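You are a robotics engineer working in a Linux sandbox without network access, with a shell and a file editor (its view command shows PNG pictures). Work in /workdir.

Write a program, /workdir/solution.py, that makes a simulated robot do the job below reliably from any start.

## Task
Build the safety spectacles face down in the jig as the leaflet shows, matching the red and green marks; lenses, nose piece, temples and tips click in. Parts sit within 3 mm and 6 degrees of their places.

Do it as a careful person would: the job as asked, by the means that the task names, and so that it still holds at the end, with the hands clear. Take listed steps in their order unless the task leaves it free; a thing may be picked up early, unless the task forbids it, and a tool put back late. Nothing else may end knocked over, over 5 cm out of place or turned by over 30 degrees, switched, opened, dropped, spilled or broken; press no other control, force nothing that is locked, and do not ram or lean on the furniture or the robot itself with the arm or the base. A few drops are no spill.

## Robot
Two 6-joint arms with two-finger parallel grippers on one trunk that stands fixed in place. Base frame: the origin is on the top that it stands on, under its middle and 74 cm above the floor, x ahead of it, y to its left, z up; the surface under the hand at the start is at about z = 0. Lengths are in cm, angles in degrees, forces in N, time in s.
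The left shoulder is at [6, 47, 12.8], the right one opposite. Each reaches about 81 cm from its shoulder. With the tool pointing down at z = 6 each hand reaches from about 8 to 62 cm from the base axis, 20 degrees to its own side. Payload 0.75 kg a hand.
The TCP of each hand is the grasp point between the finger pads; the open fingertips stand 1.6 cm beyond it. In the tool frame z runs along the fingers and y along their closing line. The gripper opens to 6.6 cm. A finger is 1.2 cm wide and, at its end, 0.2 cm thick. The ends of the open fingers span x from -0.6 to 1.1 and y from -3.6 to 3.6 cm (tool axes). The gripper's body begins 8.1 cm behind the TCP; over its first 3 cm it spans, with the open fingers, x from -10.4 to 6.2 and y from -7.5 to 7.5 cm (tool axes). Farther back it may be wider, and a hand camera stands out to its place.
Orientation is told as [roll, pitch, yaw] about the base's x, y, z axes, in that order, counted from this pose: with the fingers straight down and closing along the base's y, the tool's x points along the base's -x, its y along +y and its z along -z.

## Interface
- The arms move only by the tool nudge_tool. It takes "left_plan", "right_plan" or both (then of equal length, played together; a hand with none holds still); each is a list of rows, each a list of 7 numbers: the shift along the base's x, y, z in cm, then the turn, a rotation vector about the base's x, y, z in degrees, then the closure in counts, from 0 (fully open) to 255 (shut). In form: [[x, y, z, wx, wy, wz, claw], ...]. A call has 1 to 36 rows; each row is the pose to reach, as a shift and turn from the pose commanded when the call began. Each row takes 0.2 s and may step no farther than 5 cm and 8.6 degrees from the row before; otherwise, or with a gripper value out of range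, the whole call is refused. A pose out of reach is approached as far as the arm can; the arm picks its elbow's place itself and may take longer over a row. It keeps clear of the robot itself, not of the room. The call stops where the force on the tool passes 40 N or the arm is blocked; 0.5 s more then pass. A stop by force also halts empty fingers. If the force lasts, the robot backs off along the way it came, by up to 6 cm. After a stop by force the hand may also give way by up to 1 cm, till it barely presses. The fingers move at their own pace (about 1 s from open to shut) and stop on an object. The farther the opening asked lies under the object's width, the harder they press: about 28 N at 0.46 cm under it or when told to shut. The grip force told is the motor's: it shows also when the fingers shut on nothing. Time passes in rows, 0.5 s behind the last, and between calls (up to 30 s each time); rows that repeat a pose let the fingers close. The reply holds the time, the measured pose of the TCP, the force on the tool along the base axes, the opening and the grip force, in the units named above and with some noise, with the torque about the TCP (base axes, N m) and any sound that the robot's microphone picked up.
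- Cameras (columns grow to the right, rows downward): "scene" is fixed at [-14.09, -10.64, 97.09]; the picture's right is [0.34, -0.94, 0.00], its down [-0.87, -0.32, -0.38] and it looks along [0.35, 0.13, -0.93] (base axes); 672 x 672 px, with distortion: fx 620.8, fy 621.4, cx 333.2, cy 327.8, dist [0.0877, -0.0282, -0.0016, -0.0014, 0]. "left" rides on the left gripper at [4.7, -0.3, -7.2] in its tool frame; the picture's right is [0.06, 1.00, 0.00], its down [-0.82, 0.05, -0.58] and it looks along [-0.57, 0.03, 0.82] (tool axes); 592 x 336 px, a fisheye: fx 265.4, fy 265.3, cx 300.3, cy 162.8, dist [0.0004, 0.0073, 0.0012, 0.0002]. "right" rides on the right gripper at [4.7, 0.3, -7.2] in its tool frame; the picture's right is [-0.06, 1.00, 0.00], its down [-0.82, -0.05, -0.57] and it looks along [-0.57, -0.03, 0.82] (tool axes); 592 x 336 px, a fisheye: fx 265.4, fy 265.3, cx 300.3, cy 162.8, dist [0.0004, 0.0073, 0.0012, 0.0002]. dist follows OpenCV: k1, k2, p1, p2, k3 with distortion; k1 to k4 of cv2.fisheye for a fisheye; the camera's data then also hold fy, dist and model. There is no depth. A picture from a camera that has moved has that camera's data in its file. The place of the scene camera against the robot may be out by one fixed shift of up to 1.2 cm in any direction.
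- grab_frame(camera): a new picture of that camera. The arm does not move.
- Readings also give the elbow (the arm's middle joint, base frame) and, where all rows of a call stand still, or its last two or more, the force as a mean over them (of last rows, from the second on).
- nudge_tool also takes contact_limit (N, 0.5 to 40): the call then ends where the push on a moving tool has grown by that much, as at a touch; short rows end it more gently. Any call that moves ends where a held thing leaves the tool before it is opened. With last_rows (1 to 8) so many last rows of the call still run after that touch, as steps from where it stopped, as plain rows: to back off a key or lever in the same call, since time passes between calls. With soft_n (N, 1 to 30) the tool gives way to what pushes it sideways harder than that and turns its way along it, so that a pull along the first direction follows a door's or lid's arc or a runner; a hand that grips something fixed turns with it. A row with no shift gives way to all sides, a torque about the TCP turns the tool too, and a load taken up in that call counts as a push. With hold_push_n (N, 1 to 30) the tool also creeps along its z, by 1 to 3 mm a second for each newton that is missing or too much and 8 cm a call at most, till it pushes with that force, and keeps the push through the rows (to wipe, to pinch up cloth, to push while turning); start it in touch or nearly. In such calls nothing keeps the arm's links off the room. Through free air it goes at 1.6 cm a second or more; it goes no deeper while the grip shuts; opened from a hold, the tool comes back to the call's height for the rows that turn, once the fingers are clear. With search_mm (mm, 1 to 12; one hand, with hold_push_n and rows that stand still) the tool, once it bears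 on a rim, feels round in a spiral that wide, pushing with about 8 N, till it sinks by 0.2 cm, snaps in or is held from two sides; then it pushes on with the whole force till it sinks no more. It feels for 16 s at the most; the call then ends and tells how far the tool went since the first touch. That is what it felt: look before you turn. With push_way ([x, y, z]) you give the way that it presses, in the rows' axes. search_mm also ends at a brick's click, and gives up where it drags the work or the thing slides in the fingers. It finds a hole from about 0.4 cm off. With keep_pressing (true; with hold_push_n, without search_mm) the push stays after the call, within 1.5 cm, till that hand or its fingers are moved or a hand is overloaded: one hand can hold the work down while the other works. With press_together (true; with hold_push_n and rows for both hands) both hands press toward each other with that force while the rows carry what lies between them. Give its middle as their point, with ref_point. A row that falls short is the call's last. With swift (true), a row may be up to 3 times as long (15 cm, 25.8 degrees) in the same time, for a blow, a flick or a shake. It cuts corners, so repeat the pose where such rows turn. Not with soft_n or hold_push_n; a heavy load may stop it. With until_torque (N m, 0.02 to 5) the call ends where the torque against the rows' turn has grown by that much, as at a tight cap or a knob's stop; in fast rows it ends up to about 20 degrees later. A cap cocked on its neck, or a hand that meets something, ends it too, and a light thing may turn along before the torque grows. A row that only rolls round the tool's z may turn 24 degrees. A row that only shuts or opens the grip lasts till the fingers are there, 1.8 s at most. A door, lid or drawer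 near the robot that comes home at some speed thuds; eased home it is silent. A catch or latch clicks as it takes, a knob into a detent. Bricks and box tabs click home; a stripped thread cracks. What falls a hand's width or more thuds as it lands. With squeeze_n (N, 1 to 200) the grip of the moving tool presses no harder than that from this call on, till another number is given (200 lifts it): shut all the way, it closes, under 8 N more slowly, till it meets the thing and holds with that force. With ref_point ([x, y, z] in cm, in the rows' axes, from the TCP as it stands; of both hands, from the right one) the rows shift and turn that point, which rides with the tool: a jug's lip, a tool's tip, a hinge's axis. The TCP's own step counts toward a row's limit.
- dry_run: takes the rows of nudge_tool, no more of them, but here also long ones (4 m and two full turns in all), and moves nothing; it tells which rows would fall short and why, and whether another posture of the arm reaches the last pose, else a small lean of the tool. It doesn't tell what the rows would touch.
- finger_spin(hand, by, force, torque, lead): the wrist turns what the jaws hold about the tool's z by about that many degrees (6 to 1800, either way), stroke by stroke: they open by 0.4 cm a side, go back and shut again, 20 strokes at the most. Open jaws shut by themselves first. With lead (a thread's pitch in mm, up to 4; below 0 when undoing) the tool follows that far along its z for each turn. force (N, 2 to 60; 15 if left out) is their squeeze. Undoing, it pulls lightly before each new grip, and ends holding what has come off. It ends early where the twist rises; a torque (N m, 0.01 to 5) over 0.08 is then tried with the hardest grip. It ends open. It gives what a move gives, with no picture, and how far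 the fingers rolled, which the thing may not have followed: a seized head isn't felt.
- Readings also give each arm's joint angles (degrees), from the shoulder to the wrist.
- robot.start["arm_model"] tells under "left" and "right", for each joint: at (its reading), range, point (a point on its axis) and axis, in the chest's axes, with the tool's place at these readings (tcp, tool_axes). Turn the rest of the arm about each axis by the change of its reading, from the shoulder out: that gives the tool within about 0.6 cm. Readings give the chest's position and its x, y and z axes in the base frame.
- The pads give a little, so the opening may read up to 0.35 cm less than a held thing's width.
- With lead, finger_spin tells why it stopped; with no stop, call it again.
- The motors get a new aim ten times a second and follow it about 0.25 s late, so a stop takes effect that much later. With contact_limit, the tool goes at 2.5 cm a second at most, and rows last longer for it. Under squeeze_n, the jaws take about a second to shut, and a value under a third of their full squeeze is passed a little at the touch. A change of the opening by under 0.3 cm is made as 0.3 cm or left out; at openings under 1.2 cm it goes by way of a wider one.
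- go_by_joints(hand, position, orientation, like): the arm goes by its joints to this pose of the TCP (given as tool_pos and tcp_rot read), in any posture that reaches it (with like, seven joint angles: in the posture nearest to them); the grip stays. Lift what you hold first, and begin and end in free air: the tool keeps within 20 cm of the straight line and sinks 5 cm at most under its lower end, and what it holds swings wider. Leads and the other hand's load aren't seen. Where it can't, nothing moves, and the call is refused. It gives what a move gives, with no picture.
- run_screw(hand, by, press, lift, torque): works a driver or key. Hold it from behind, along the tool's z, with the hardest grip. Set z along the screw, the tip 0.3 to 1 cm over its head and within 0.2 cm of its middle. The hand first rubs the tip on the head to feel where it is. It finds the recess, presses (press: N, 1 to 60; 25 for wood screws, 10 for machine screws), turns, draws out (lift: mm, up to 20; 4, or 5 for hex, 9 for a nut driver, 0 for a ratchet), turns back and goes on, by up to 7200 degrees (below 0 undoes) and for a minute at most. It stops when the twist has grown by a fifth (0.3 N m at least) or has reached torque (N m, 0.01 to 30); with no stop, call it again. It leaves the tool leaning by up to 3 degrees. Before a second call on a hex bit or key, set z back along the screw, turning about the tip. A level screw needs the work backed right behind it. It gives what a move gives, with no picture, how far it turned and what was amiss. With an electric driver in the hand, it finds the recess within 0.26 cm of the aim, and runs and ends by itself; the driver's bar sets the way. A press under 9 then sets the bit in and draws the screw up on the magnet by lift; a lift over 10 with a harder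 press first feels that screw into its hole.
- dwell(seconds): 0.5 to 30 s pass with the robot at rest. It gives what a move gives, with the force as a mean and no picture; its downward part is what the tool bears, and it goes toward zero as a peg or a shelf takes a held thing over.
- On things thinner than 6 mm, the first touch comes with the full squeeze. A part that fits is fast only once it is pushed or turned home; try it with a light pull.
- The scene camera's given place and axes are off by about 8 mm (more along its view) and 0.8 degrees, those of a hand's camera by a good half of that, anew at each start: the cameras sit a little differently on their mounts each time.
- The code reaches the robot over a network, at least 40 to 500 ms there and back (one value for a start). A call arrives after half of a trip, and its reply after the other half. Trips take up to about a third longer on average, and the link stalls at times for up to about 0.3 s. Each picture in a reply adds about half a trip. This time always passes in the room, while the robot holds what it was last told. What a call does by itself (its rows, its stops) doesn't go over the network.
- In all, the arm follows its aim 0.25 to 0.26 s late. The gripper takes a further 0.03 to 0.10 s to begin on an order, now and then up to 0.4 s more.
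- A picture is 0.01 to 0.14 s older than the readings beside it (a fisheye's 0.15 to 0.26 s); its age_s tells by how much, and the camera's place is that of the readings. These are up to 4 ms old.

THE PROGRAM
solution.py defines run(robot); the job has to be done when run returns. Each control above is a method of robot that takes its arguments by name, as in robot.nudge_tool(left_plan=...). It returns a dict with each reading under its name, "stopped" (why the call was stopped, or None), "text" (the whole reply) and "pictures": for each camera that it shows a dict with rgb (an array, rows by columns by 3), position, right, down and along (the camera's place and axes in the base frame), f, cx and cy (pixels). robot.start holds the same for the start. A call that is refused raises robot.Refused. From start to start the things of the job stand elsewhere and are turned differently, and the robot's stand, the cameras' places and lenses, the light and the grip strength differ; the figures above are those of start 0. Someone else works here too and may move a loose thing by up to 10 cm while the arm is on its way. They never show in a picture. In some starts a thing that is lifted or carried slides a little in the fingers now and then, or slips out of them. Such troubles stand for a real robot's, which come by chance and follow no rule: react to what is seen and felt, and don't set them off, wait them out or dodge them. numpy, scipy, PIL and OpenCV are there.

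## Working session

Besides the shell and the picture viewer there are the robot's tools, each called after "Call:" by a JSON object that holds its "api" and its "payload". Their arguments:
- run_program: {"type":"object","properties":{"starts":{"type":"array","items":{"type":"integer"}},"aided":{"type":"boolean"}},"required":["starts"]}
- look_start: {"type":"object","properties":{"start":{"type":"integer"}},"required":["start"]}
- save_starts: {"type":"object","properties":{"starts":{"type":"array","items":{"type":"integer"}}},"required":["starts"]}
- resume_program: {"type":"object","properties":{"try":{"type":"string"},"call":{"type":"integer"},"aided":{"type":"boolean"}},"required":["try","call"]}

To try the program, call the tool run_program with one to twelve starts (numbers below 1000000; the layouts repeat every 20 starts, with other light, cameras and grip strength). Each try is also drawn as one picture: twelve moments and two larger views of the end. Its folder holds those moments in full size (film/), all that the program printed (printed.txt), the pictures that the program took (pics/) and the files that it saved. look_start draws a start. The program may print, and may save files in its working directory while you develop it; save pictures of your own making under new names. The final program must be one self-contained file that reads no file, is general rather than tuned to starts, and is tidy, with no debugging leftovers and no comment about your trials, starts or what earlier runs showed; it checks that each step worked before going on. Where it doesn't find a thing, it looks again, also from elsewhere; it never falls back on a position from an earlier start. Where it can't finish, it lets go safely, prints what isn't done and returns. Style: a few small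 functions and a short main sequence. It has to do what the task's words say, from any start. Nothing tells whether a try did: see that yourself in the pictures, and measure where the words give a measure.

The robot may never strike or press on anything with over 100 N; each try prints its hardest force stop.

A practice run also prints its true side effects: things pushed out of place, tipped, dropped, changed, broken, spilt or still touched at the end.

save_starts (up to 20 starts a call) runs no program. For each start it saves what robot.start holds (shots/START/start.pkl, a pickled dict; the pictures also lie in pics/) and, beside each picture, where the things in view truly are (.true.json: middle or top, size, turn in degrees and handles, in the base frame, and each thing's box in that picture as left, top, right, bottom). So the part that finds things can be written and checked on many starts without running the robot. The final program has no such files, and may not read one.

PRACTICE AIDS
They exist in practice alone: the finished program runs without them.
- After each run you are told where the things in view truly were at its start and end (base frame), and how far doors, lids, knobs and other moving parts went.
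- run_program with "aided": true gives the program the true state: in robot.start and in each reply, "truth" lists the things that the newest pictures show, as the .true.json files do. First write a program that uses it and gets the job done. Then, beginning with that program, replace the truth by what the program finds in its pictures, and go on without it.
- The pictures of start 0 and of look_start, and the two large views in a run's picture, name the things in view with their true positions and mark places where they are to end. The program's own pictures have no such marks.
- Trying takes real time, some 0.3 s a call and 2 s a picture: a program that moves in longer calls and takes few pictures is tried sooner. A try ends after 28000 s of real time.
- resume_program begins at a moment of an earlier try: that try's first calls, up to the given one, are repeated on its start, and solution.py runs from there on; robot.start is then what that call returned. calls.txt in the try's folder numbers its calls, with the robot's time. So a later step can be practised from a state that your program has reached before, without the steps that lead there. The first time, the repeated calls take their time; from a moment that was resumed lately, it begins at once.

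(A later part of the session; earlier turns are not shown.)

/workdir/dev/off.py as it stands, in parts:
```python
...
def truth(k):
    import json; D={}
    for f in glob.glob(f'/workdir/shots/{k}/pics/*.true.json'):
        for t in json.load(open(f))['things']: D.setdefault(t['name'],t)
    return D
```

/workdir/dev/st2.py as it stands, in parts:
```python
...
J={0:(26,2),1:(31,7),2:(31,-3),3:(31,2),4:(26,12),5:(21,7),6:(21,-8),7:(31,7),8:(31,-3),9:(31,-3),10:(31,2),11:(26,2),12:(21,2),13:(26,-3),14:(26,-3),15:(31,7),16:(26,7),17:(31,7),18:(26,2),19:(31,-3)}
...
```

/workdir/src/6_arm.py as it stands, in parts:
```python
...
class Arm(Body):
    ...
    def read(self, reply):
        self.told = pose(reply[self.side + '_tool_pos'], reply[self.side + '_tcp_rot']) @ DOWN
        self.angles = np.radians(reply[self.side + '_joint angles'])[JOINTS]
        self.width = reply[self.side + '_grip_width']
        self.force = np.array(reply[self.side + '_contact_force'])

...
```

```bash
cd /workdir; cat src/8_skills.py; cat dev/dbg.py; cat dev/mk.sh dev/ed.py dev/sum.sh dev/seg.sh
```

```text
# ---------------------------------------------------------------- choosing grips

# T is the tool's pose on the part. The grip lasts down to `slide` over the seat; if that is None, it does not get there.
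Grip = namedtuple('Grip', 'cost hand T pinch opening slide')
TRIES = 8
LIFT = 3.5
DETOUR = 35  # what it costs to lay a part down and take it anew
ASIDE = [(0, 0), (0, 0), (0, .06), (0, -.06), (.06, 0), (-.06, 0), (0, .12), (0, -.12)]  # from the seat, try by try


def laid(T, roll, slant):
    """The turn nearest to that roll in which a part, held by this grip, leaves the hand no more slanted than that."""
    along = (pose(turn=(roll, 0, 0)) @ T)[:3, 2]
    axis, tilt = np.cross(-along, (0, 0, 1)), np.radians(max(0, lean(-along) - slant))
    return screw((0, 0, 0, *axis / (norm(axis) + 1e-9) * tilt)) @ pose(turn=(roll, 0, 0)), tilt


def pinches(cell, part):
    """The pinches on a part and on what has clicked into it, each with its frame on the part."""
    for rider in cell.world.riders(part):
        if rider is part or rider.clicked:
            yield from ((pinch, inv(part.T) @ rider.T @ pose(pinch.origin, pinch.turn)) for pinch in rider.kind.pinches)


def grips(cell, part):
    """All the grips that a hand reaches, each with its cost."""
    for (pinch, origin), flip, pitch in product(pinches(cell, part), (0, 180), range(-180, 180, 5)):
        T = origin @ hold((0, 0, 0), (0, pitch, flip)) @ pose((0, 0, pinch.depth))
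        pick, slant = part.T @ T, lean(-(part.T @ T)[:3, 2])
        for hand in cell.hands if slant < 62 else ():
            cost = pinch.cost + max(0, slant - 45) / 5 + hand.strain(pick, backed(pick), raised(pick, LIFT))
            if cost == np.inf:
                continue
            costs = {slide: 1.5 * slide + abs(pitch - pinch.pitch) / 8 + hand.strain(*seat_poses(part, T, slide))
                     for slide in ((2.5, 6.5) if part.kind is SHIELD else (.25,)) if pinch.pitch and abs(pitch) < 66}
            costs[None] = DETOUR + 14 * min(laid(T, roll, 45)[1] for roll in part.rolls) + slant / 20
            for slide, (shallow, margin) in product(costs, ((0, 1.4), (0, .7), (.15, .7), (.3, .7), (.45, .7), (.6, .7))):
                if costs[slide] < np.inf and shallow < pinch.depth + .3:
                    yield Grip(cost + costs[slide] + 6 * shallow - margin, hand, T @ pose((0, 0, -shallow)), pinch,
                               pinch.width + margin, slide)


def seat_poses(part, T, slide):
    low = part.seat((0, 0, slide)) @ T
    return low, backed(low), part.seat((0, 0, part.kind.mouth + 2.5)) @ T


def cheapest_grip(cell, part):
    others = cell.world.obstacles(part, *cell.hands)
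    own = Bulk([(rider.shape, inv(part.T) @ rider.T) for rider in cell.world.riders(part) if rider.shape])
    for grip in sorted(grips(cell, part), key=lambda grip: grip.cost):
        poses = [part.T @ grip.T, backed(part.T @ grip.T), *(seat_poses(part, grip.T, grip.slide) if grip.slide else ())]
        if all(grip.hand.clears(others, T, grip.opening) for T in poses) and grip.hand.clears(own, grip.T, grip.pinch.width + .3):
            return grip
    return Grip(np.inf, *[None] * 5)


def choose_grip(cell, part):
    grip = cheapest_grip(cell, part)
    if grip.slide or part.kind is not TEMPLE:
        return grip
    part.T = part.T @ pose(turn=(0, 0, 180))  # a temple is the same either way round
    return cheapest_grip(cell, part)


def grip_if(cell, part, moved, T):
    """The best grip on a part, were that other part, or itself, at pose T."""
    moved.T, T = T, moved.T
    grip, moved.T = choose_grip(cell, part), T
    return grip


def next_part(cell):
    """The first part that is not in yet; of a pair, the one that leaves the better grips for both."""
    def cost(first, second):
        return choose_grip(cell, first).cost + grip_if(cell, second, first, first.seat()).cost

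    waiting = sorted((part for part in cell.parts if not part.done()), key=lambda part: part.base not in cell.hands)
    pair = [part for part in waiting if part.kind is waiting[0].kind and part.shape and part.base is cell.bench]
    if len(pair) == 2 and cost(*pair[::-1]) < cost(*pair) - 1:
        return pair[1]
    return waiting[0] if waiting else None


# ---------------------------------------------------------------- handling parts

def confirm(hand, part):
    """Looks whether the part still lies where it is thought to."""
    hand.look(part)
    if not part.seen():
        part.shape = None
        raise Trouble('it is not where it was')


def holds(hand, part):
    return part.base is hand and hand.width > part.grip.pinch.width / 2 - .05


def take(cell, part):
    grip = part.grip = choose_grip(cell, part)
    if not grip.hand:
        part.shape = None
        raise Trouble('there is no room to grip it')
    hand = cell.use(grip.hand)
    hand.grip(grip.opening)
    hand.travel(backed(part.T @ grip.T))
    confirm(hand, part)
    expect(not part.done(), 'it is in its seat after all')
    hand.go(backed(part.T @ grip.T, .4), .25)
    confirm(hand, part)
    hand.go(part.T @ grip.T @ pose((0, 0, .12 * part.misses)), .09, tries=14)
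    hand.grip(0)
    if not -.45 < hand.width - grip.pinch.width < .3:
        hand.grip(grip.opening)
        hand.withdraw()
        cell.world.loosen(part, .3, 4)
        part.misses += 1
        raise Trouble('the fingers missed it')
    part.base, part.misses = hand, 0
    aside = apply(inv(hand.T) @ part.T @ grip.T, PAD)[1]
    cell.world.move(part, pose(-aside * hand.T[:3, 1]))
    cell.world.loosen(part, (.08, .04, .08), (2, 3, 2), hand.T @ pose(PAD))
    hand.lift(LIFT)
    check_load(cell, part)


def check_load(cell, part, helpers=()):
    hand = part.base
    expect(holds(hand, part), 'it slipped out of the fingers')
    cell.world.loosen(part, (.02, .005, .02), (.2, 1, .2), hand.T @ pose(PAD))
    for onlooker in (hand, *helpers):
        onlooker.look(*part.supports())


def carried(part, offset):
    """The tool's pose that brings the part that far from its seat."""
    return part.seat(offset) @ inv(part.T) @ part.base.T


def reaches_seat(part):
    """Whether the hand can bring the part to its seat as it has come to lie in the fingers."""
    hand, slide = part.base, part.grip.slide
    return slide and all(hand.posture(T) is not None for T in seat_poses(part, inv(part.T) @ hand.T, slide))


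def hover(cell, part, aside, helpers):
    """Brings the part just over the mouth of its seat, from above, so that the joints' slack is taken up."""
    hand, mouth = part.base, part.mouth()
    hand.go(carried(part, (*aside, mouth + 2.5)), .3)
    check_load(cell, part, helpers)
    hand.step(carried(part, (*aside, mouth + 2.1)))
    hand.sink(part, part.seat((*aside, mouth + 1.5)), .25, 10)
    if norm(gap(part.seat(), part.T)[3:]) > .7:
        hand.step(carried(part, (*aside, min(part.height() - .2, mouth + 1.3))))
    hand.sink(part, part.seat((*aside, mouth + .9)), .25, 10)
    check_load(cell, part, helpers)
    hand.sink(part, part.seat((*aside, mouth + .25)), .2, 10, care=8)
    hand.lead = np.zeros(3)


def lay(hand, part, aside):
    """Lowers the frame till it touches, and a lens till it nearly does."""
    hand.sink(part, part.seat((*aside, part.mouth() + .15 if part.kind is LENS else 0)), .12, 3, give=.25)


def thread(hand, part, aside):
    """Slides a shield down its temple."""
    if engage(hand, part, aside, give=1):
        hand.sink(part, part.seat((*aside, part.grip.slide)), .55, 4)


def plug(hand, part, aside):
    """Pushes a part in till it clicks; a tip's temple would give way to feeling round."""
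    if not engage(hand, part, aside, give=1 if part.kind is TIP else .35) and part.kind is not TIP:
        hand.relax()
        hand.feel()
    if part.near_seat(.35, part.kind.mouth - .17, 10):
        hand.sink(part, part.seat((*aside, -.5)), .25, 28, give=6)


def engage(hand, part, aside, give):
    hand.sink(part, part.seat((*aside, part.kind.mouth - .4)), .15, 4.5, give)
    return hand.world.clicked or part.height() < part.kind.mouth - .17


def back_out(cell, part):
    hand = part.base
    hand.lift(max(1, part.kind.mouth + 2.5 - part.height()))
    cell.world.loosen(part, (.05, .01, .05), (.5, 2, .5), hand.T @ pose(PAD))


def insert(cell, part):
    """Tries the part in its seat, each time a little farther from where that is seen to be, and lets it go there."""
    hand, mouth = part.base, part.kind.mouth
    enter = {FRAME: lay, LENS: lay, SHIELD: thread}.get(part.kind, plug)
    cell.use(hand).travel(carried(part, (0, 0, mouth + 2.7)))
    helpers = cell.helpers(hand, part.seat((0, 0, mouth + .5))[:3, 3])
    for aside in ASIDE:
        hover(cell, part, aside, helpers)
        enter(hand, part, aside)
        hand.relax()
        if part is not cell.frame:
            cell.nudged()
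        if part.kind.play and not cell.world.clicked:
            check_load(cell, part, helpers)
        if cell.world.clicked or part.near_seat(part.kind.play, part.kind.low, 7):
            return leave(cell, part, helpers)
        back_out(cell, part)
    raise Trouble('it does not go in')


def let_go(part, base):
    hand, part.base = part.base, base
    hand.grip(part.grip.opening)
    hand.withdraw()


def leave(cell, part, helpers):
    """Lets go of a part in or over its seat, and looks where it has come to rest."""
    hand = part.base
    let_go(part, part.home)
    cell.world.move(part, part.seat() @ inv(part.T))
    for rider in cell.world.riders(part):
        cell.world.loosen(cell.world.put(rider, rider.base, rider.T), .03, 1)
    if not cell.world.clicked:
        cell.world.loosen(part, (.08, .08, .1), 1)
    inspect(cell, part, (hand, *helpers))


def inspect(cell, part, onlookers):
    """A part that has not clicked and does not show at its seat counts as lost."""
    matches = []
    for onlooker in onlookers:
        onlooker.look(*part.supports(), *[part] * (not cell.world.clicked))
        matches.append(part.seen())
    if not cell.world.clicked and not any(matches):
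        part.shape = None


def press(cell, lens):
    """Pushes a lens home with the shut fingertips, drawing it to the middle of its rim as they bear on it."""
    hand = lens.grip.hand
    touch = raised(lens.grip.T, .25)
    spot = pose((lens.T - lens.seat())[:3, 3]) @ lens.seat() @ touch
    cell.use(hand).grip(0)
    hand.travel(raised(spot, 2), .3)
    hand.step(raised(spot, 1.4))
    hand.sink(hand, raised(spot, .3), .25, 10)
    hand.lead = np.zeros(3)
    hand.sink(hand, raised(spot, -.8), .2, 3)
    hand.sink(hand, raised(lens.seat() @ touch, -.8), .3, 25, give=6, care=5)
    hand.relax()
    hand.lift(3)
    if cell.world.clicked:
        cell.world.put(lens, lens.home, lens.seat())
    cell.world.loosen(lens, *((.03, 1) if cell.world.clicked else (.2, 3)))
    cell.nudged()
    inspect(cell, lens, [hand])


def resting_places(cell, part):
    """Free places on the table where the hand can lay its part, in random order: cost, the tool's pose, the part's at rest."""
    hand, grip, random = part.base, inv(part.T) @ part.base.T, cell.world.random
    obstacles, bulk = cell.world.obstacles(hand), hand.bulk(part.grip.opening)
    for x, y, yaw, slant in random.uniform((9, -48, 0, 25), (48, 48, 360, 70), (20000, 4)):
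        spot, roll = pose((x, y, 0), (0, 0, yaw)), random.choice(part.rolls)
        turn, tilt = laid(grip, roll, slant)
        rest, tilted = (raised(spot @ T, -apply(T, part.model.wire)[:, 2].min()) for T in (pose(turn=(roll, 0, 0)), turn))
        tool, around = tilted @ grip, apply(rest, part.model.wire) * (1, 1, 0) + (0, 0, 3)
        cost = hand.strain(tool, raised(tool, 3)) + 25 * tilt + norm(rest[:3, 3] - cell.bench.T[:3, 3]) / 15
        if (cost < np.inf and obstacles.distance(around, 3) > 2.8 and hand.clears(obstacles, raised(tool, .4), part.grip.opening)
                and obstacles.room(bulk, raised(tool, 2.5), 3) > 2):
            yield cost, tool, rest


def best_place(cell, part):
    """The tool's pose that lays the part where it is best taken up again; if no place serves, it is to be turned over next."""
    choices = []
    for cost, tool, rest in sorted(islice(resting_places(cell, part), 200), key=lambda place: place[0])[:100]:
        if sum(direct for _, direct, _, _ in choices) < 5:
            again = grip_if(cell, part, part, rest)
            choices.append((cost + again.cost, bool(again.slide), rest, tool))
    expect(choices, 'there is no free place to lay it down')
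    _, direct, rest, tool = min(choices, key=lambda choice: choice[0])
    if not direct:
        part.rolls = [-90 * round(rest[2, 1])]
    return tool


def set_down(cell, part):
    hand, goal = part.base, best_place(cell, part)
    hand.travel(raised(goal, 2.5))
    hand.look()
    hand.step(raised(goal, 1.5))
    hand.sink(hand, raised(goal, .6), .3, 10)
    hand.lead = np.zeros(3)
    hand.sink(hand, raised(goal, -1), .2, 4.5, give=.5)
    hand.relax()
    let_go(part, None)
    part.shape = None


def mount(cell, part):
    """Brings one part from wherever it is into its seat, or at least into a better position for that."""
    cell.world.clicked = False
    if not part.shape:
        cell.find(part)
    if part.base in cell.hands or not (part.done() or part.kind is LENS and part.near_seat(.2, .25, 5)):
        if part.base not in cell.hands:
            take(cell, part)
        if not reaches_seat(part):
            return set_down(cell, part)
        insert(cell, part)
    if part.kind is LENS and not cell.world.clicked and part.near_seat(.8, .6, 10):
        press(cell, part)
    part.clicked = cell.world.clicked
    expect(part.done(), 'it is not in its seat')
    if part is cell.frame:
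        cell.level()


def recover(cell, part):
    """After a trouble the hand gets clear of the seat; what has left it lies there or has to be found again."""
    hand = part.base
    if hand in cell.hands:
        hand.grip(0)
        at_seat = part.near_seat(.6, part.kind.mouth + .5, 15)
        if cell.world.clicked or at_seat and not holds(hand, part):
            leave(cell, part, ())
        elif at_seat:
            back_out(cell, part)
        elif not holds(hand, part):
            part.base = part.shape = None
            hand.lift(3)
    part.clicked = cell.world.clicked


def attempt(cell, step, thing):
    """Runs a step; True unless it met with trouble."""
    try:
        step(cell, thing)
        return True
    except (Trouble, cell.robot.Refused) as trouble:
        print(f'{thing.name}: {trouble}')
        return False


def run(robot):
    cell = Cell(robot)
    cell.settle()
    tries = dict.fromkeys(cell.parts, 0)
    while (part := next_part(cell)) and tries[part] < TRIES:
        tries[part] += 1
        if not attempt(cell, mount, part):
            attempt(cell, recover, part)
    if part and part.base in cell.hands:
        attempt(cell, set_down, part)
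    for hand in cell.hands:
        attempt(cell, Cell.park, hand)
    missing = [part.name for part in cell.parts if not part.done()]
    print('Not done: ' + ', '.join(missing) if missing else 'The spectacles are built.')

import pickle as _pk, time as _tm, traceback as _tb
np.set_printoptions(precision=2, suppress=True, linewidth=200)
SNAPS = []; CALLS = []; VERBOSE = True; LOG = []; MARKS = {}; TRUTH = {}; CELL = [None]; NOW = [0, 0.]; STATE = None; ONLY = None
SEEN = []; HIST = []
def true_of(p):
    key = p.name.split()[-1]; est = apply(p.T, (p.model.wire.min(0) + p.model.wire.max(0)) / 2)
    c = [t for t in SEEN if key in t['name'] and (key not in ('lens', 'temple') or t['name'].startswith(p.colour))]
    if not c: return None
    t = min(c, key=lambda t: norm(np.array(t['centre']) - est)); return est - t['centre'], t
def terr(p):
    a = true_of(p)
    if a is None: return '(unseen)'
    b = true_of(p.home) if isinstance(p.home, Part) else None
    return '(err %s tilt %s yaw %s z %s)' % (a[0] - (b[0] if b else 0), a[1].get('tilt'), a[1]['yaw'], a[1]['centre'][2])
def log(*a): LOG.append('%4d %5.0f ' % tuple(NOW) + ' '.join(map(str, a)))
def short(n): return ''.join(x[:3] for x in n.split() if x not in ('side', 'ear'))
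def world_state(w): return dict(cov=w.cov.copy(), bodies={b.name: (None if b.T is None else b.T.copy(), getattr(b, 'base', None) and b.base.name, getattr(b, 'angles', None), getattr(b, 'width', None), b.match, b.shape is not None) for b in w.bodies})
def rel(a, b):
    T = inv(a.T if hasattr(a, 'T') and not isinstance(a, np.ndarray) else a) @ (b if isinstance(b, np.ndarray) else b.T)
    return np.r_[T[:3, 3], Rotation.from_matrix(T[:3, :3]).as_euler('xyz', degrees=True)]
_vinit = View.__init__
def vinit(s, p): _vinit(s, p); s.pic = p
View.__init__ = vinit
def snapping(f):
    def g(w, view, camera, bodies, *a):
        if getattr(w, 'inner', 0): return f(w, view, camera, bodies, *a)
        before = world_state(w); t = _tm.process_time(); w.inner = 1
        try: f(w, view, camera, bodies, *a)
        finally: w.inner = 0
        pic = dict(view.pic); pic['rgb'] = cv2.imencode('.jpg', np.asarray(pic['rgb'], np.uint8), [1, 97, cv2.IMWRITE_JPEG_SAMPLING_FACTOR, cv2.IMWRITE_JPEG_SAMPLING_FACTOR_444])[1]
        SNAPS.append((pic, camera.name, [b.name for b in bodies], before, world_state(w)))
        watch = [d[0] for d in (a[0] if a else [])]
        moved = ''.join(' |%s moved %s' % (short(b.name), rel(inv(before['bodies'][camera.name][0]) @ before['bodies'][b.name][0], inv(camera.T) @ b.T)) for b in dict.fromkeys(watch))
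        log('   look', len(SNAPS) - 1, camera.name[:1], '%.1fs' % (_tm.process_time() - t), ' '.join('%s:%.2f' % (short(b.name), b.match) for b in bodies if b.match is not None and (b.match < .6 or b.name in ('bench', 'frame') or b in watch or len(bodies) < 3)), moved)
    return g
World.fit = snapping(World.fit); World.observe = snapping(World.observe)
class Counted:
    def __init__(s, robot, start=None): s.robot, s.Refused = robot, robot.Refused; s.start = start or robot.start
    def __getattr__(s, k):
        def call(**kw):
            r = getattr(s.robot, k)(**kw); NOW[0] += 1; NOW[1] = r.get('time_s', NOW[1])
            CALLS.append((NOW[0], k, kw, {a: b for a, b in r.items() if a not in ('pictures', 'text', 'truth')}, {n: [p[x] for x in ('position', 'right', 'down', 'along')] for n, p in (r.get('pictures') or {}).items()}))
            for t in r.get('truth') or []: TRUTH[t['name']] = t
            if r.get('truth'): SEEN[:] = r['truth']; HIST.append((NOW[0], r['truth']))
            if r.get('heard') or r.get('stopped'): log('   !!', r.get('heard'), r.get('stopped'))
            if 'search_mm' in kw: log('   search', [l for l in r['text'].split('\n') if not l.startswith(('left', 'right', 'chest', 'time', 'truth'))][:3])
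            return r
        return call
def mark(c, name):
    extra = {b.name: {k: v for k, v in vars(b).items() if isinstance(v, (np.ndarray, int, float, str, bool, np.floating, np.integer, np.bool_)) and k != 'slot'} for b in c.world.bodies}
    MARKS[name] = (NOW[0], world_state(c.world), extra); log('MARK', name)
def restore(w, st):
    D = {b.name: b for b in w.bodies}; w.cov = st['cov'].copy()
    for n, (T, base, ang, width, match, known) in st['bodies'].items():
        b = D[n]; b.T = None if T is None else T.copy(); b.base = D.get(base); b.match = match
        if hasattr(b, 'model'): b.shape = b.model if known else None
        if n == 'leaflet': b.shape = (b.shape or leaflet_shape()) if known else None; b.tracked = False
        if ang is not None: b.angles = ang
        if width is not None: b.width = width
    return D
def state_of(a):
    out = []
    for x in a:
        if isinstance(x, Part): out += [short(x.name), rel(x.seat(), x), terr(x)]
        elif isinstance(x, Hand): out += [x.side[0], 'w%.2f' % x.width] + ([rel(x.load()[0].seat(), x.load()[0])] if x.load() and not any(isinstance(y, Part) for y in a) else [])
    return out
def gtext(r): return '%s %s w%.2f open %.1f %s' % (r.hand.side, 'direct' if r.slide else 'STAGE', r.pinch.width, r.opening, rel(np.eye(4), r.T @ pose(PAD) @ DOWN).round(1))
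def traced(f, entry=False):
    def g(*a, **k):
        t = _tm.process_time()
        try: r = f(*a, **k)
        except Trouble as e: log(' ', f.__name__, 'TROUBLE', e); raise
        show = (r.hand.side, 'direct' if r.slide else 'STAGE', 'w', r.pinch.width, 'open %.1f' % r.opening, rel(np.eye(4), r.T @ pose(PAD) @ DOWN), '%.1fs' % (_tm.process_time() - t)) if isinstance(r, Grip) else [(rel(np.eye(4), x[0]), '%.2f' % x[1]) for x in r[:1]] if f.__name__ == 'recognise' else (r,) if isinstance(r, (bool, np.bool_)) else ()
        log(' ', f.__name__, *show, *state_of(a), *([np.array(a[-1])] if f.__name__ in ('examine',) else []), *(['inhand', rel(a[1].T @ a[1].grip.T, a[1].grip.hand), 'grip', gtext(a[1].grip)] if f.__name__ == 'take' else []))
        return r
    return g
for _n in 'take hover lay thread plug press set_down recognise leave recover'.split():
    if _n in globals(): globals()[_n] = traced(globals()[_n])
Cell.examine = traced(Cell.examine)
_face = Cell.face
def face(c, hand, target, *a):
    r = _face(c, hand, target, *a); s = hand.camera.T[:3, 3] - target
    log('  face', hand.side[0], r, 'far %.0f az %.0f el %.0f' % (norm(s), np.degrees(np.arctan2(s[1], s[0])), 90 - lean(s))); return r
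Cell.face = face
TRACE = []
_sink = Hand.sink
def sink(s, body, goal, *a, **k):
    n = NOW[0]; _sink(s, body, goal, *a, **k); TRACE.append((n, NOW[0], goal, body.T.copy(), a, k))
    log('    sink', NOW[0] - n, 'off', body.T[:3, 3] - goal[:3, 3], 'F', s.force.round(0), 'lead', s.lead)
Hand.sink = sink
_go = Hand.go
def go(s, goal, within=.4, *a, **k):
    n = NOW[0]; r = _go(s, goal, within, *a, **k)
    if np.min(within) < .15 or not r: log('   go', r, NOW[0] - n, rel(goal @ pose(PAD), s.T @ pose(PAD)), s.force.round(0))
    return r
Hand.go = go
DROP = {}; FAILS = {}; GIVE_UP = [99]
_play = Hand.play
def play(s, rows, **k):
    load = s.load(); name = load and short(load[0].name)
    if name and name in DROP and load[0].grip.slide and s.claw == 255 and np.any(rows):
        plan = DROP[name]
        if plan < 1 and len(rows) > 8 or plan >= 1 and (load[0].near_seat(1, load[0].kind.mouth + plan, 20)):
            del DROP[name]
            if plan < 1: _play(s, rows[:int(len(rows) * plan) + 1], **k)
            log('DROP', name, load[0].T[:3, 3] - CELL[0].bench.T[:3, 3])
            s.claw = int(np.clip(255 * (1 - (s.width + 1.2) / FULL_WIDTH), 0, 255)); _play(s, [np.zeros(6)] * 6); raise Trouble('dropped on purpose')
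    return _play(s, rows, **k)
Hand.play = play
_done = Part.done
Part.done = lambda p: _done(p) or any(FAILS.get(q, 0) >= GIVE_UP[0] for q in (p, *p.supports()))
_mount = mount
def mount(c, part):
    CELL[0] = c; name = short(part.name)
    if ONLY and name not in ONLY: raise SystemExit
    mark(c, name + str(sum(k.startswith(name) for k in MARKS)))
    try: _mount(c, part)
    except Trouble as e: log('TROUBLE', part.name, e); FAILS[part] = FAILS.get(part, 0) + 1 + 2 * ('nowhere' in str(e)); raise
    finally: log('END', short(part.name), _done(part), rel(part.seat(), part), terr(part), 'frame', rel(c.frame.seat(), c.frame), terr(c.frame))
_recover = recover
def recover(c, part):
    _recover(c, part)
    if FAILS.get(part, 0) >= GIVE_UP[0] and part.base in c.hands: set_down(c, part)
_settle = Cell.settle
def settle(c):
    if not STATE: return _settle(c)
    n, st, extra = RESUME[1]; D = restore(c.world, st); NOW[0] = n
    for name, b in D.items(): vars(b).update(extra[name])
Cell.settle = settle
_run = run
def run(robot):
    global RESUME
    if STATE:
        import base64, zlib
        RESUME = _pk.loads(zlib.decompress(base64.b64decode(STATE)))
    robot = Counted(robot, STATE and RESUME[0])
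    if 'plan_drops' in globals(): plan_drops(robot.start)
    try: _run(robot)
    except SystemExit: pass
    except Exception: log(_tb.format_exc()); raise
    finally:
        if CELL[0]:
            for p in CELL[0].parts: log('FINAL', short(p.name), _done(p), rel(p.seat(), p))
        open('log.txt', 'w').write('\n'.join(LOG) + '\n')
        _pk.dump((dict(robot.start), SNAPS), open('snaps.pkl', 'wb')); _pk.dump(CALLS, open('calls.pkl', 'wb')); _pk.dump(MARKS, open('marks.pkl', 'wb')); _pk.dump(TRACE, open('trace.pkl', 'wb')); _pk.dump(HIST, open('truth.pkl', 'wb'))
cd /workdir; cat src/*.py dev/dbg.py "$@" > solution.py; python -c "import ast;ast.parse(open('solution.py').read())"
S,V,W,F,A,C,K=('/workdir/src/'+n for n in ('2_shapes.py','3_view.py','4_world.py','5_find.py','6_arm.py','7_cell.py','8_skills.py'))
def sub(f,a,b):
    s=open(f).read(); assert s.count(a)==1,(f,a,s.count(a)); open(f,'w').write(s.replace(a,b))
def between(f,a,b,new):
    s=open(f).read(); i=s.index(a); j=s.index(b,i); open(f,'w').write(s[:i]+new+s[j:])
for d in $(ls -d /workdir/runs/$1_* | sort -t t -k3 -n); do echo "$(basename $d): $(awk '$3=="hover"{h++} $3=="search"{s++} $3=="press"{p++} $3=="DROP"{d="D"} /left the tool/&&$3=="!!"{d="S"} $3=="END"{printf "%s%s%s%s%s%s@%s ", $4, ($5=="True"?"+":"-"), (h>1?h:""), (s?"s"s:""), (p>1?"p"p:""), d, $2; h=s=p=0; d=""}' $d/log.txt)"; done
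# seg.sh RUN FROM TO : log between two marks, without plain far looks
awk -v a="$2" -v b="$3" '$3=="MARK"&&$4==a{p=1} $3=="MARK"&&$4==b{p=0} p' /workdir/runs/$1/log.txt | grep -v -E "${4:-far 2[789]|far 3}" | cut -c1-${5:-200}
```

```bash
cd /workdir; sh dev/sum.sh 032; cat dev/st.py; echo ------; cat dev/st2.py; echo -----; cat dev/st3.py; echo ----; cat dev/mk_cell.py; cat dev/off.py; ls shots | tr '\n' ' '; ls runs | tail -14 | tr '\n' ' '
```

```text
032_start41: fra+@120 redlen-@213 redlen+2@363 grelen+@559 nospie+@754 redtem+s1@898 gretem+@1038 greshi+@1177 redshi+@1315 redtip+@1476 gretip+2@1648 
032_start43: fra+@87 redlen+@242 grelen+@382 nospie+s1@545 gretem+s1@642 redtem+@752 greshi+@866 redshi+3@1055 redtip+@1165 gretip+@1274 
032_start45: fra+2@108 redlen+@275 grelen-D@330 grelen+2@484 nospie-8s8@959 nospie-8s8@1312 nospie-8s8@1654 nospie-8s8@2004 nospie-8s8@2391 nospie-8s8@2739 gretem+@2864 redtem-8s1@3114 redtem-8@3294 redtem-8s2@3514 redtem-8@3732 redtem-8s1@3954 redtem-8s1@4164 fra-@4223 fra-@4403 fra+@4540 greshi+@4640 gretip+5@4840 
032_start46: fra+@111 redlen-D@202 redlen-@266 redlen-@266 redlen-@288 redlen-@311 redlen-@399 redlen-@461 grelen+@663 nospie-@845 nospie-@845 nospie-@845 nospie-@845 nospie-@845 nospie-@845 gretem-@900 gretem-@900 gretem-@900 gretem-@900 gretem-@900 gretem-@900 redtem-@932 redtem-@949 redtem-@966 redtem-@983 redtem-@1000 redtem-@1019 
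032_start47: fra+@102 redlen-D@185 redlen+@339 grelen+@510 nospie-@615 nospie-@633 nospie-@652 nospie-@671 nospie-@696 nospie-@716 gretem+@841 redtem+@984 greshi+@1119 redshi+@1251 redtip+7@1624 gretip+@1752 
032_start48: fra+@103 redlen+@290 grelen+@460 nospie-@553 nospie+@657 gretem+@756 redtem+s1@856 greshi-@918 greshi+@1052 redshi-@1096 redshi+@1197 redtip-@1257 redtip-@1278 redtip+@1378 gretip-@1425 gretip+2@1556 
032_start51: fra+@94 redlen+2@263 grelen-D@322 grelen-@406 grelen-@467 grelen-@565 grelen+@707 nospie+s1@872 gretem+@986 redtem+s1@1110 greshi+2@1281 redshi+@1412 redtip+@1549 gretip+@1653 
032_start52: fra-S@69 fra+@105 redlen-D@170 redlen-@222 redlen-@251 redlen-@278 redlen-@307 redlen-@334 grelen-@387 grelen+2@541 nospie+@721 gretem-8s8@1242 gretem-8s8@1697 gretem-8s8@2177 gretem-8s8@2650 gretem-8s8@3120 gretem-8s8@3558 redtem+s1@3713 redshi+@3841 redtip+@3985 
032_start54: fra-S@45 fra+@158 redlen-D@232 redlen+@371 grelen+@522 nospie+s1@661 gretem+@745 redtem+s1@834 greshi+@950 redshi+2@1083 redtip+@1211 gretip+2@1334 
032_start56: fra+@108 redlen+4@368 grelen+@543 nospie-8s8@1116 nospie-8s2@1623 nospie-8s1@2130 nospie-8s2@2623 nospie-8s1@3138 nospie-8s3@3648 fra-@3717 fra+@3849 gretem+s1@3950 redtem+@4097 greshi+@4238 redshi+3@4419 redtip-@4471 redtip+@4588 gretip+7@4964 
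032_start57: fra+@97 redlen+@259 grelen+@425 nospie+@559 gretem+s1@683 redtem-8s5@1250 redtem-@1300 fra-@1320 fra-@1407 fra-@1436 fra-@1462 fra-@1466 fra+@1590 redtem-@1662 redtem-@1662 redtem-8s4@2249 redtem-8s5@2694 redtem-8s4@3108 greshi+@3273 gretip+2@3418 
032_start58: fra+@95 redlen-D@168 redlen-@340 redlen-@360 redlen-@383 redlen-@402 redlen-@421 grelen-@545 grelen-@680 nospie+s1@820 gretem+s1@928 redtem+@1070 greshi+@1199 redshi+@1329 redtip+3@1555 gretip+2@1698 
# the first fit at all recorded starts
exec(open('/workdir/dev/off.py').read())
def starts():
    D={k:f'/workdir/shots/{k}/start.pkl' for k in map(int,os.listdir('/workdir/shots'))}
    for d in sorted(glob.glob('/workdir/runs/03*_start*')): D.setdefault(int(d.split('start')[-1]),d+'/snaps.pkl')
    return sorted(D.items())
def job(a):
    k,f=a; s=pickle.load(open(f,'rb')); s=s[0] if isinstance(s,tuple) else s
    c=Cell(Fake(s)); M=[inv(h.T)@h.camera.T for h in c.hands]; c.world.random=np.random.default_rng(int(os.environ.get('SEED',0))); SNAPS.clear(); c.settle()
    return k,[(h.match,*rel(m,inv(h.T)@h.camera.T)) for h,m in zip(c.hands,M)],rel(np.eye(4),c.bench),rel(c.bench,c.leaflet)
if __name__=='__main__':
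    from multiprocessing import Pool
    R=Pool(2).map(job,starts()); A=np.array([r[1] for r in R],float); np.set_printoptions(precision=2)
    for r,a in zip(R,A):
        if a[:,0].min()<.93: print(r[0],*a)
    print(len(R),'sd',A.reshape(-1,7).std(0),'mean',A.reshape(-1,7).mean(0))
    pickle.dump(R,open('/tmp/st%s.pkl'%os.environ.get('SEED',0),'wb'))
------
exec(open('/workdir/dev/st.py').read().split('def job')[0])
J={0:(26,2),1:(31,7),2:(31,-3),3:(31,2),4:(26,12),5:(21,7),6:(21,-8),7:(31,7),8:(31,-3),9:(31,-3),10:(31,2),11:(26,2),12:(21,2),13:(26,-3),14:(26,-3),15:(31,7),16:(26,7),17:(31,7),18:(26,2),19:(31,-3)}
def job(a):
    k,f=a; s=pickle.load(open(f,'rb')); s=s[0] if isinstance(s,tuple) else s; c=Cell(Fake(s)); mem=c.world.remember(); out=[]; v=View(s['pictures']['scene']); T0=c.overhead.T
    for seed in range(6):
        c.world.recall(mem); c.world.random=np.random.default_rng(seed); SNAPS.clear(); c.world.fit(v,c.overhead,[c.bench])
        out.append((c.bench.match,*(c.bench.T[:2,3]-J[k%20]),rel(np.eye(4),c.bench)[5],*rel(T0,c.overhead)))
    return k,np.array(out)
if __name__=='__main__':
    from multiprocessing import Pool
    R=Pool(2).map(job,starts()); A=np.array([r[1] for r in R]); print('sd',A.reshape(-1,10).std(0),'mean',A.reshape(-1,10).mean(0))
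    for k,a in R:
        for x in a[(a[:,0]<.9)|(norm(a[:,1:3])>3.5)][:3]: print(k,x)
-----
exec(open('/workdir/dev/st2.py').read().split('def job')[0])
LT={k:truth(k).get('leaflet') for k in range(20)}
def job(a):
    k,f=a; s=pickle.load(open(f,'rb')); s=s[0] if isinstance(s,tuple) else s; out=[]; t=LT[k%20]; yaw=t['yaw']+90
    want=np.r_[np.array(t['centre'][:2])-J[k%20]-9.9*np.array([np.cos(np.radians(yaw)),np.sin(np.radians(yaw))]),yaw]
    c=Cell(Fake(s)); mem=c.world.remember()
    for seed in range(3):
        c.world.recall(mem); c.world.random=np.random.default_rng(seed); SNAPS.clear(); LOG.clear(); c.settle()
        out.append((*(c.bench.T[:2,3]-J[k%20]),*(rel(c.bench,c.leaflet)[[0,1,5]]-want),*[S[4]['bodies']['leaflet'][4] or 0 for S in SNAPS[-3:]],min(h.match for h in c.hands)))
    return k,np.array(out)
if __name__=='__main__':
    from multiprocessing import Pool
    R=Pool(2).map(job,starts()); A=np.array([r[1] for r in R]); print('sd',A.reshape(-1,9).std(0),'mean',A.reshape(-1,9).mean(0))
    for k,a in R:
        for x in a[(norm(a[:,:2])>2.5)|(abs(a[:,2])>.9)|(abs(a[:,3])>1.5)|(abs(a[:,4])>2)][:2]: print(k,x)
----
exec(open('/workdir/dev/off.py').read())
def at_mark(run,name):
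    start,_=pickle.load(open(f'/workdir/runs/{run}/snaps.pkl','rb')); M=pickle.load(open(f'/workdir/runs/{run}/marks.pkl','rb'))
    c=Cell(Fake(start)); n,st,extra=M[name]; D=restore(c.world,st)
    for k,b in D.items(): vars(b).update(extra[k])
    return c,D
import glob,sys,pickle,os
sys.path.insert(0,'/workdir/dev')
for f in sorted(glob.glob('/workdir/src/*.py')): exec(compile(open(f).read(),f,'exec'))
exec(open('/workdir/dev/dbg.py').read())
from sheet import sheet
class Fake:
    def __init__(s,start): s.start=start
def overlay(w,view,camera,s=2,bodies=None):
    im=cv2.resize(np.ascontiguousarray(np.asarray(view.pic['rgb'])[...,::-1]),None,fx=s,fy=s,interpolation=cv2.INTER_CUBIC)
    for b in bodies or w.bodies:
        g=b.solids() and w.sight(view,camera,b)
        if not g: continue
        miss,clear=view.locate(g[1],g[2],g[3],2)
        for p,m,c in zip(g[1],miss,clear): cv2.circle(im,tuple(np.round(((p+.5)*s-.5)*16).astype(int).tolist()),13,(255,0,255) if c>0 and abs(m)<1 else (0,255,255),-1,cv2.LINE_AA,4)
    return im
def snaps(run):
    start,S=pickle.load(open(f'/workdir/runs/{run}/snaps.pkl','rb'))
    for s in S: s[0]['rgb']=cv2.imdecode(s[0]['rgb'],1)
    return start,S
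def shot(k): return pickle.load(open(f'/workdir/shots/{k}/start.pkl','rb'))
def truth(k):
    import json; D={}
    for f in glob.glob(f'/workdir/shots/{k}/pics/*.true.json'):
        for t in json.load(open(f))['things']: D.setdefault(t['name'],t)
    return D
0 1 10 11 12 13 14 15 16 17 18 19 2 3 4 5 6 7 8 9 031_start39 031_start40 032_start41 032_start43 032_start45 032_start46 032_start47 032_start48 032_start51 032_start52 032_start54 032_start56 032_start57 032_start58 
```

```bash
cd /workdir; export OMP_NUM_THREADS=1 OPENBLAS_NUM_THREADS=1; python - <<'E'
s=open('dev/st2.py').read()
head=s.split('\n')
open('dev/stj.py','w').write("exec(open('/workdir/dev/st.py').read().split('def '+'job')[0])\n"+head[1]+'\n')
s=open('dev/st3.py').read().split('\n'); s[0]="exec(open('/workdir/dev/stj.py').read())"; open('dev/st3.py','w').write('\n'.join(s))
exec(open('dev/stj.py').read())
for k in range(20):
    t=truth(k).get('leaflet'); yaw=t['yaw']+90
    print(k,J[k],np.r_[np.array(t['centre'][:2])-J[k%20]-9.9*np.array([np.cos(np.radians(yaw)),np.sin(np.radians(yaw))]),yaw],t['centre'],t['size'])
E
time python dev/st3.py
```

```text
0 (26, 2) [ 15.11 -12.08  -3.  ] [51.0, -10.6, 13.3] [42.0, 19.3, 26.5]
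1 (31, 7) [16.42  0.04 12.  ] [57.1, 9.1, 13.3] [42.0, 19.3, 26.5]
2 (31, -3) [11.28 -9.79 11.  ] [52.0, -10.9, 13.3] [42.0, 19.3, 26.5]
3 (31, 2) [ 17.38  -8.11 -11.  ] [58.1, -8.0, 13.3] [42.0, 19.3, 26.5]
4 (26, 12) [ 16.74 -10.48 -19.  ] [52.1, -1.7, 13.3] [42.0, 19.3, 26.5]
5 (21, 7) [ 16.75  -1.37 -13.  ] [47.4, 3.4, 13.3] [42.0, 19.3, 26.5]
6 (21, -8) [17.12 -3.01 -4.  ] [48.0, -11.7, 13.3] [42.0, 19.3, 26.5]
7 (31, 7) [ 14.24 -12.56  15.  ] [54.8, -3.0, 13.3] [42.0, 19.3, 26.5]
8 (31, -3) [ 16.28  -7.97 -16.  ] [56.8, -13.7, 13.3] [42.0, 19.3, 26.5]
9 (31, -3) [ 11.9  -12.57   1.  ] [52.8, -15.4, 13.3] [42.0, 19.3, 26.5]
10 (31, 2) [18.61  1.82 -3.  ] [59.5, 3.3, 13.3] [42.0, 19.3, 26.5]
11 (26, 2) [19.3 -6.   0. ] [55.2, -4.0, 13.3] [42.0, 19.3, 26.5]
12 (21, 2) [ 15.68  -6.17 -16.  ] [46.2, -6.9, 13.3] [42.0, 19.3, 26.5]
13 (26, -3) [18.15 -4.47 -6.  ] [54.0, -8.5, 13.3] [42.0, 19.3, 26.5]
14 (26, -3) [ 15.24  -0.54 -15.  ] [50.8, -6.1, 13.3] [42.0, 19.3, 26.5]
15 (31, 7) [ 16.85  -1.18 -10.  ] [57.6, 4.1, 13.3] [42.0, 19.3, 26.5]
16 (26, 7) [ 16.7 -10.1   0. ] [52.6, -3.1, 13.3] [42.0, 19.3, 26.5]
17 (31, 7) [ 18.74 -10.46  15.  ] [59.3, -0.9, 13.3] [42.0, 19.3, 26.5]
18 (26, 2) [ 17.22 -10.19   4.  ] [53.1, -7.5, 13.3] [42.0, 19.3, 26.5]
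19 (31, -3) [16.2   0.78 -8.  ] [57.0, -3.6, 13.3] [42.0, 19.3, 26.5]
sd [0.55 0.43 0.42 1.11 0.47 0.18 0.29 0.34 0.03] mean [-0.12  0.03  0.15 -0.    0.09  0.58  0.67  0.68  0.97]
14 [-0.55 -0.61  0.92  0.26  0.4   0.64  0.82  0.82  0.98]
27 [-0.2   0.13 -1.23  3.91 -0.1   0.38  0.    0.    0.97]
27 [-0.21  0.13 -1.66  4.7  -0.11  0.19  0.    0.12  0.97]
39 [-0.26 -0.32 -0.75 -5.76  0.    0.32  0.04  0.    1.  ]
39 [-0.27 -0.32 -0.47 -4.32  0.52  0.37  0.04  0.    1.  ]
46 [ 5.02  1.09 -0.91  0.76  0.74  0.73  0.09  0.    0.88]
real	1m39.630s
user	2m56.927s
sys	0m5.952s
```

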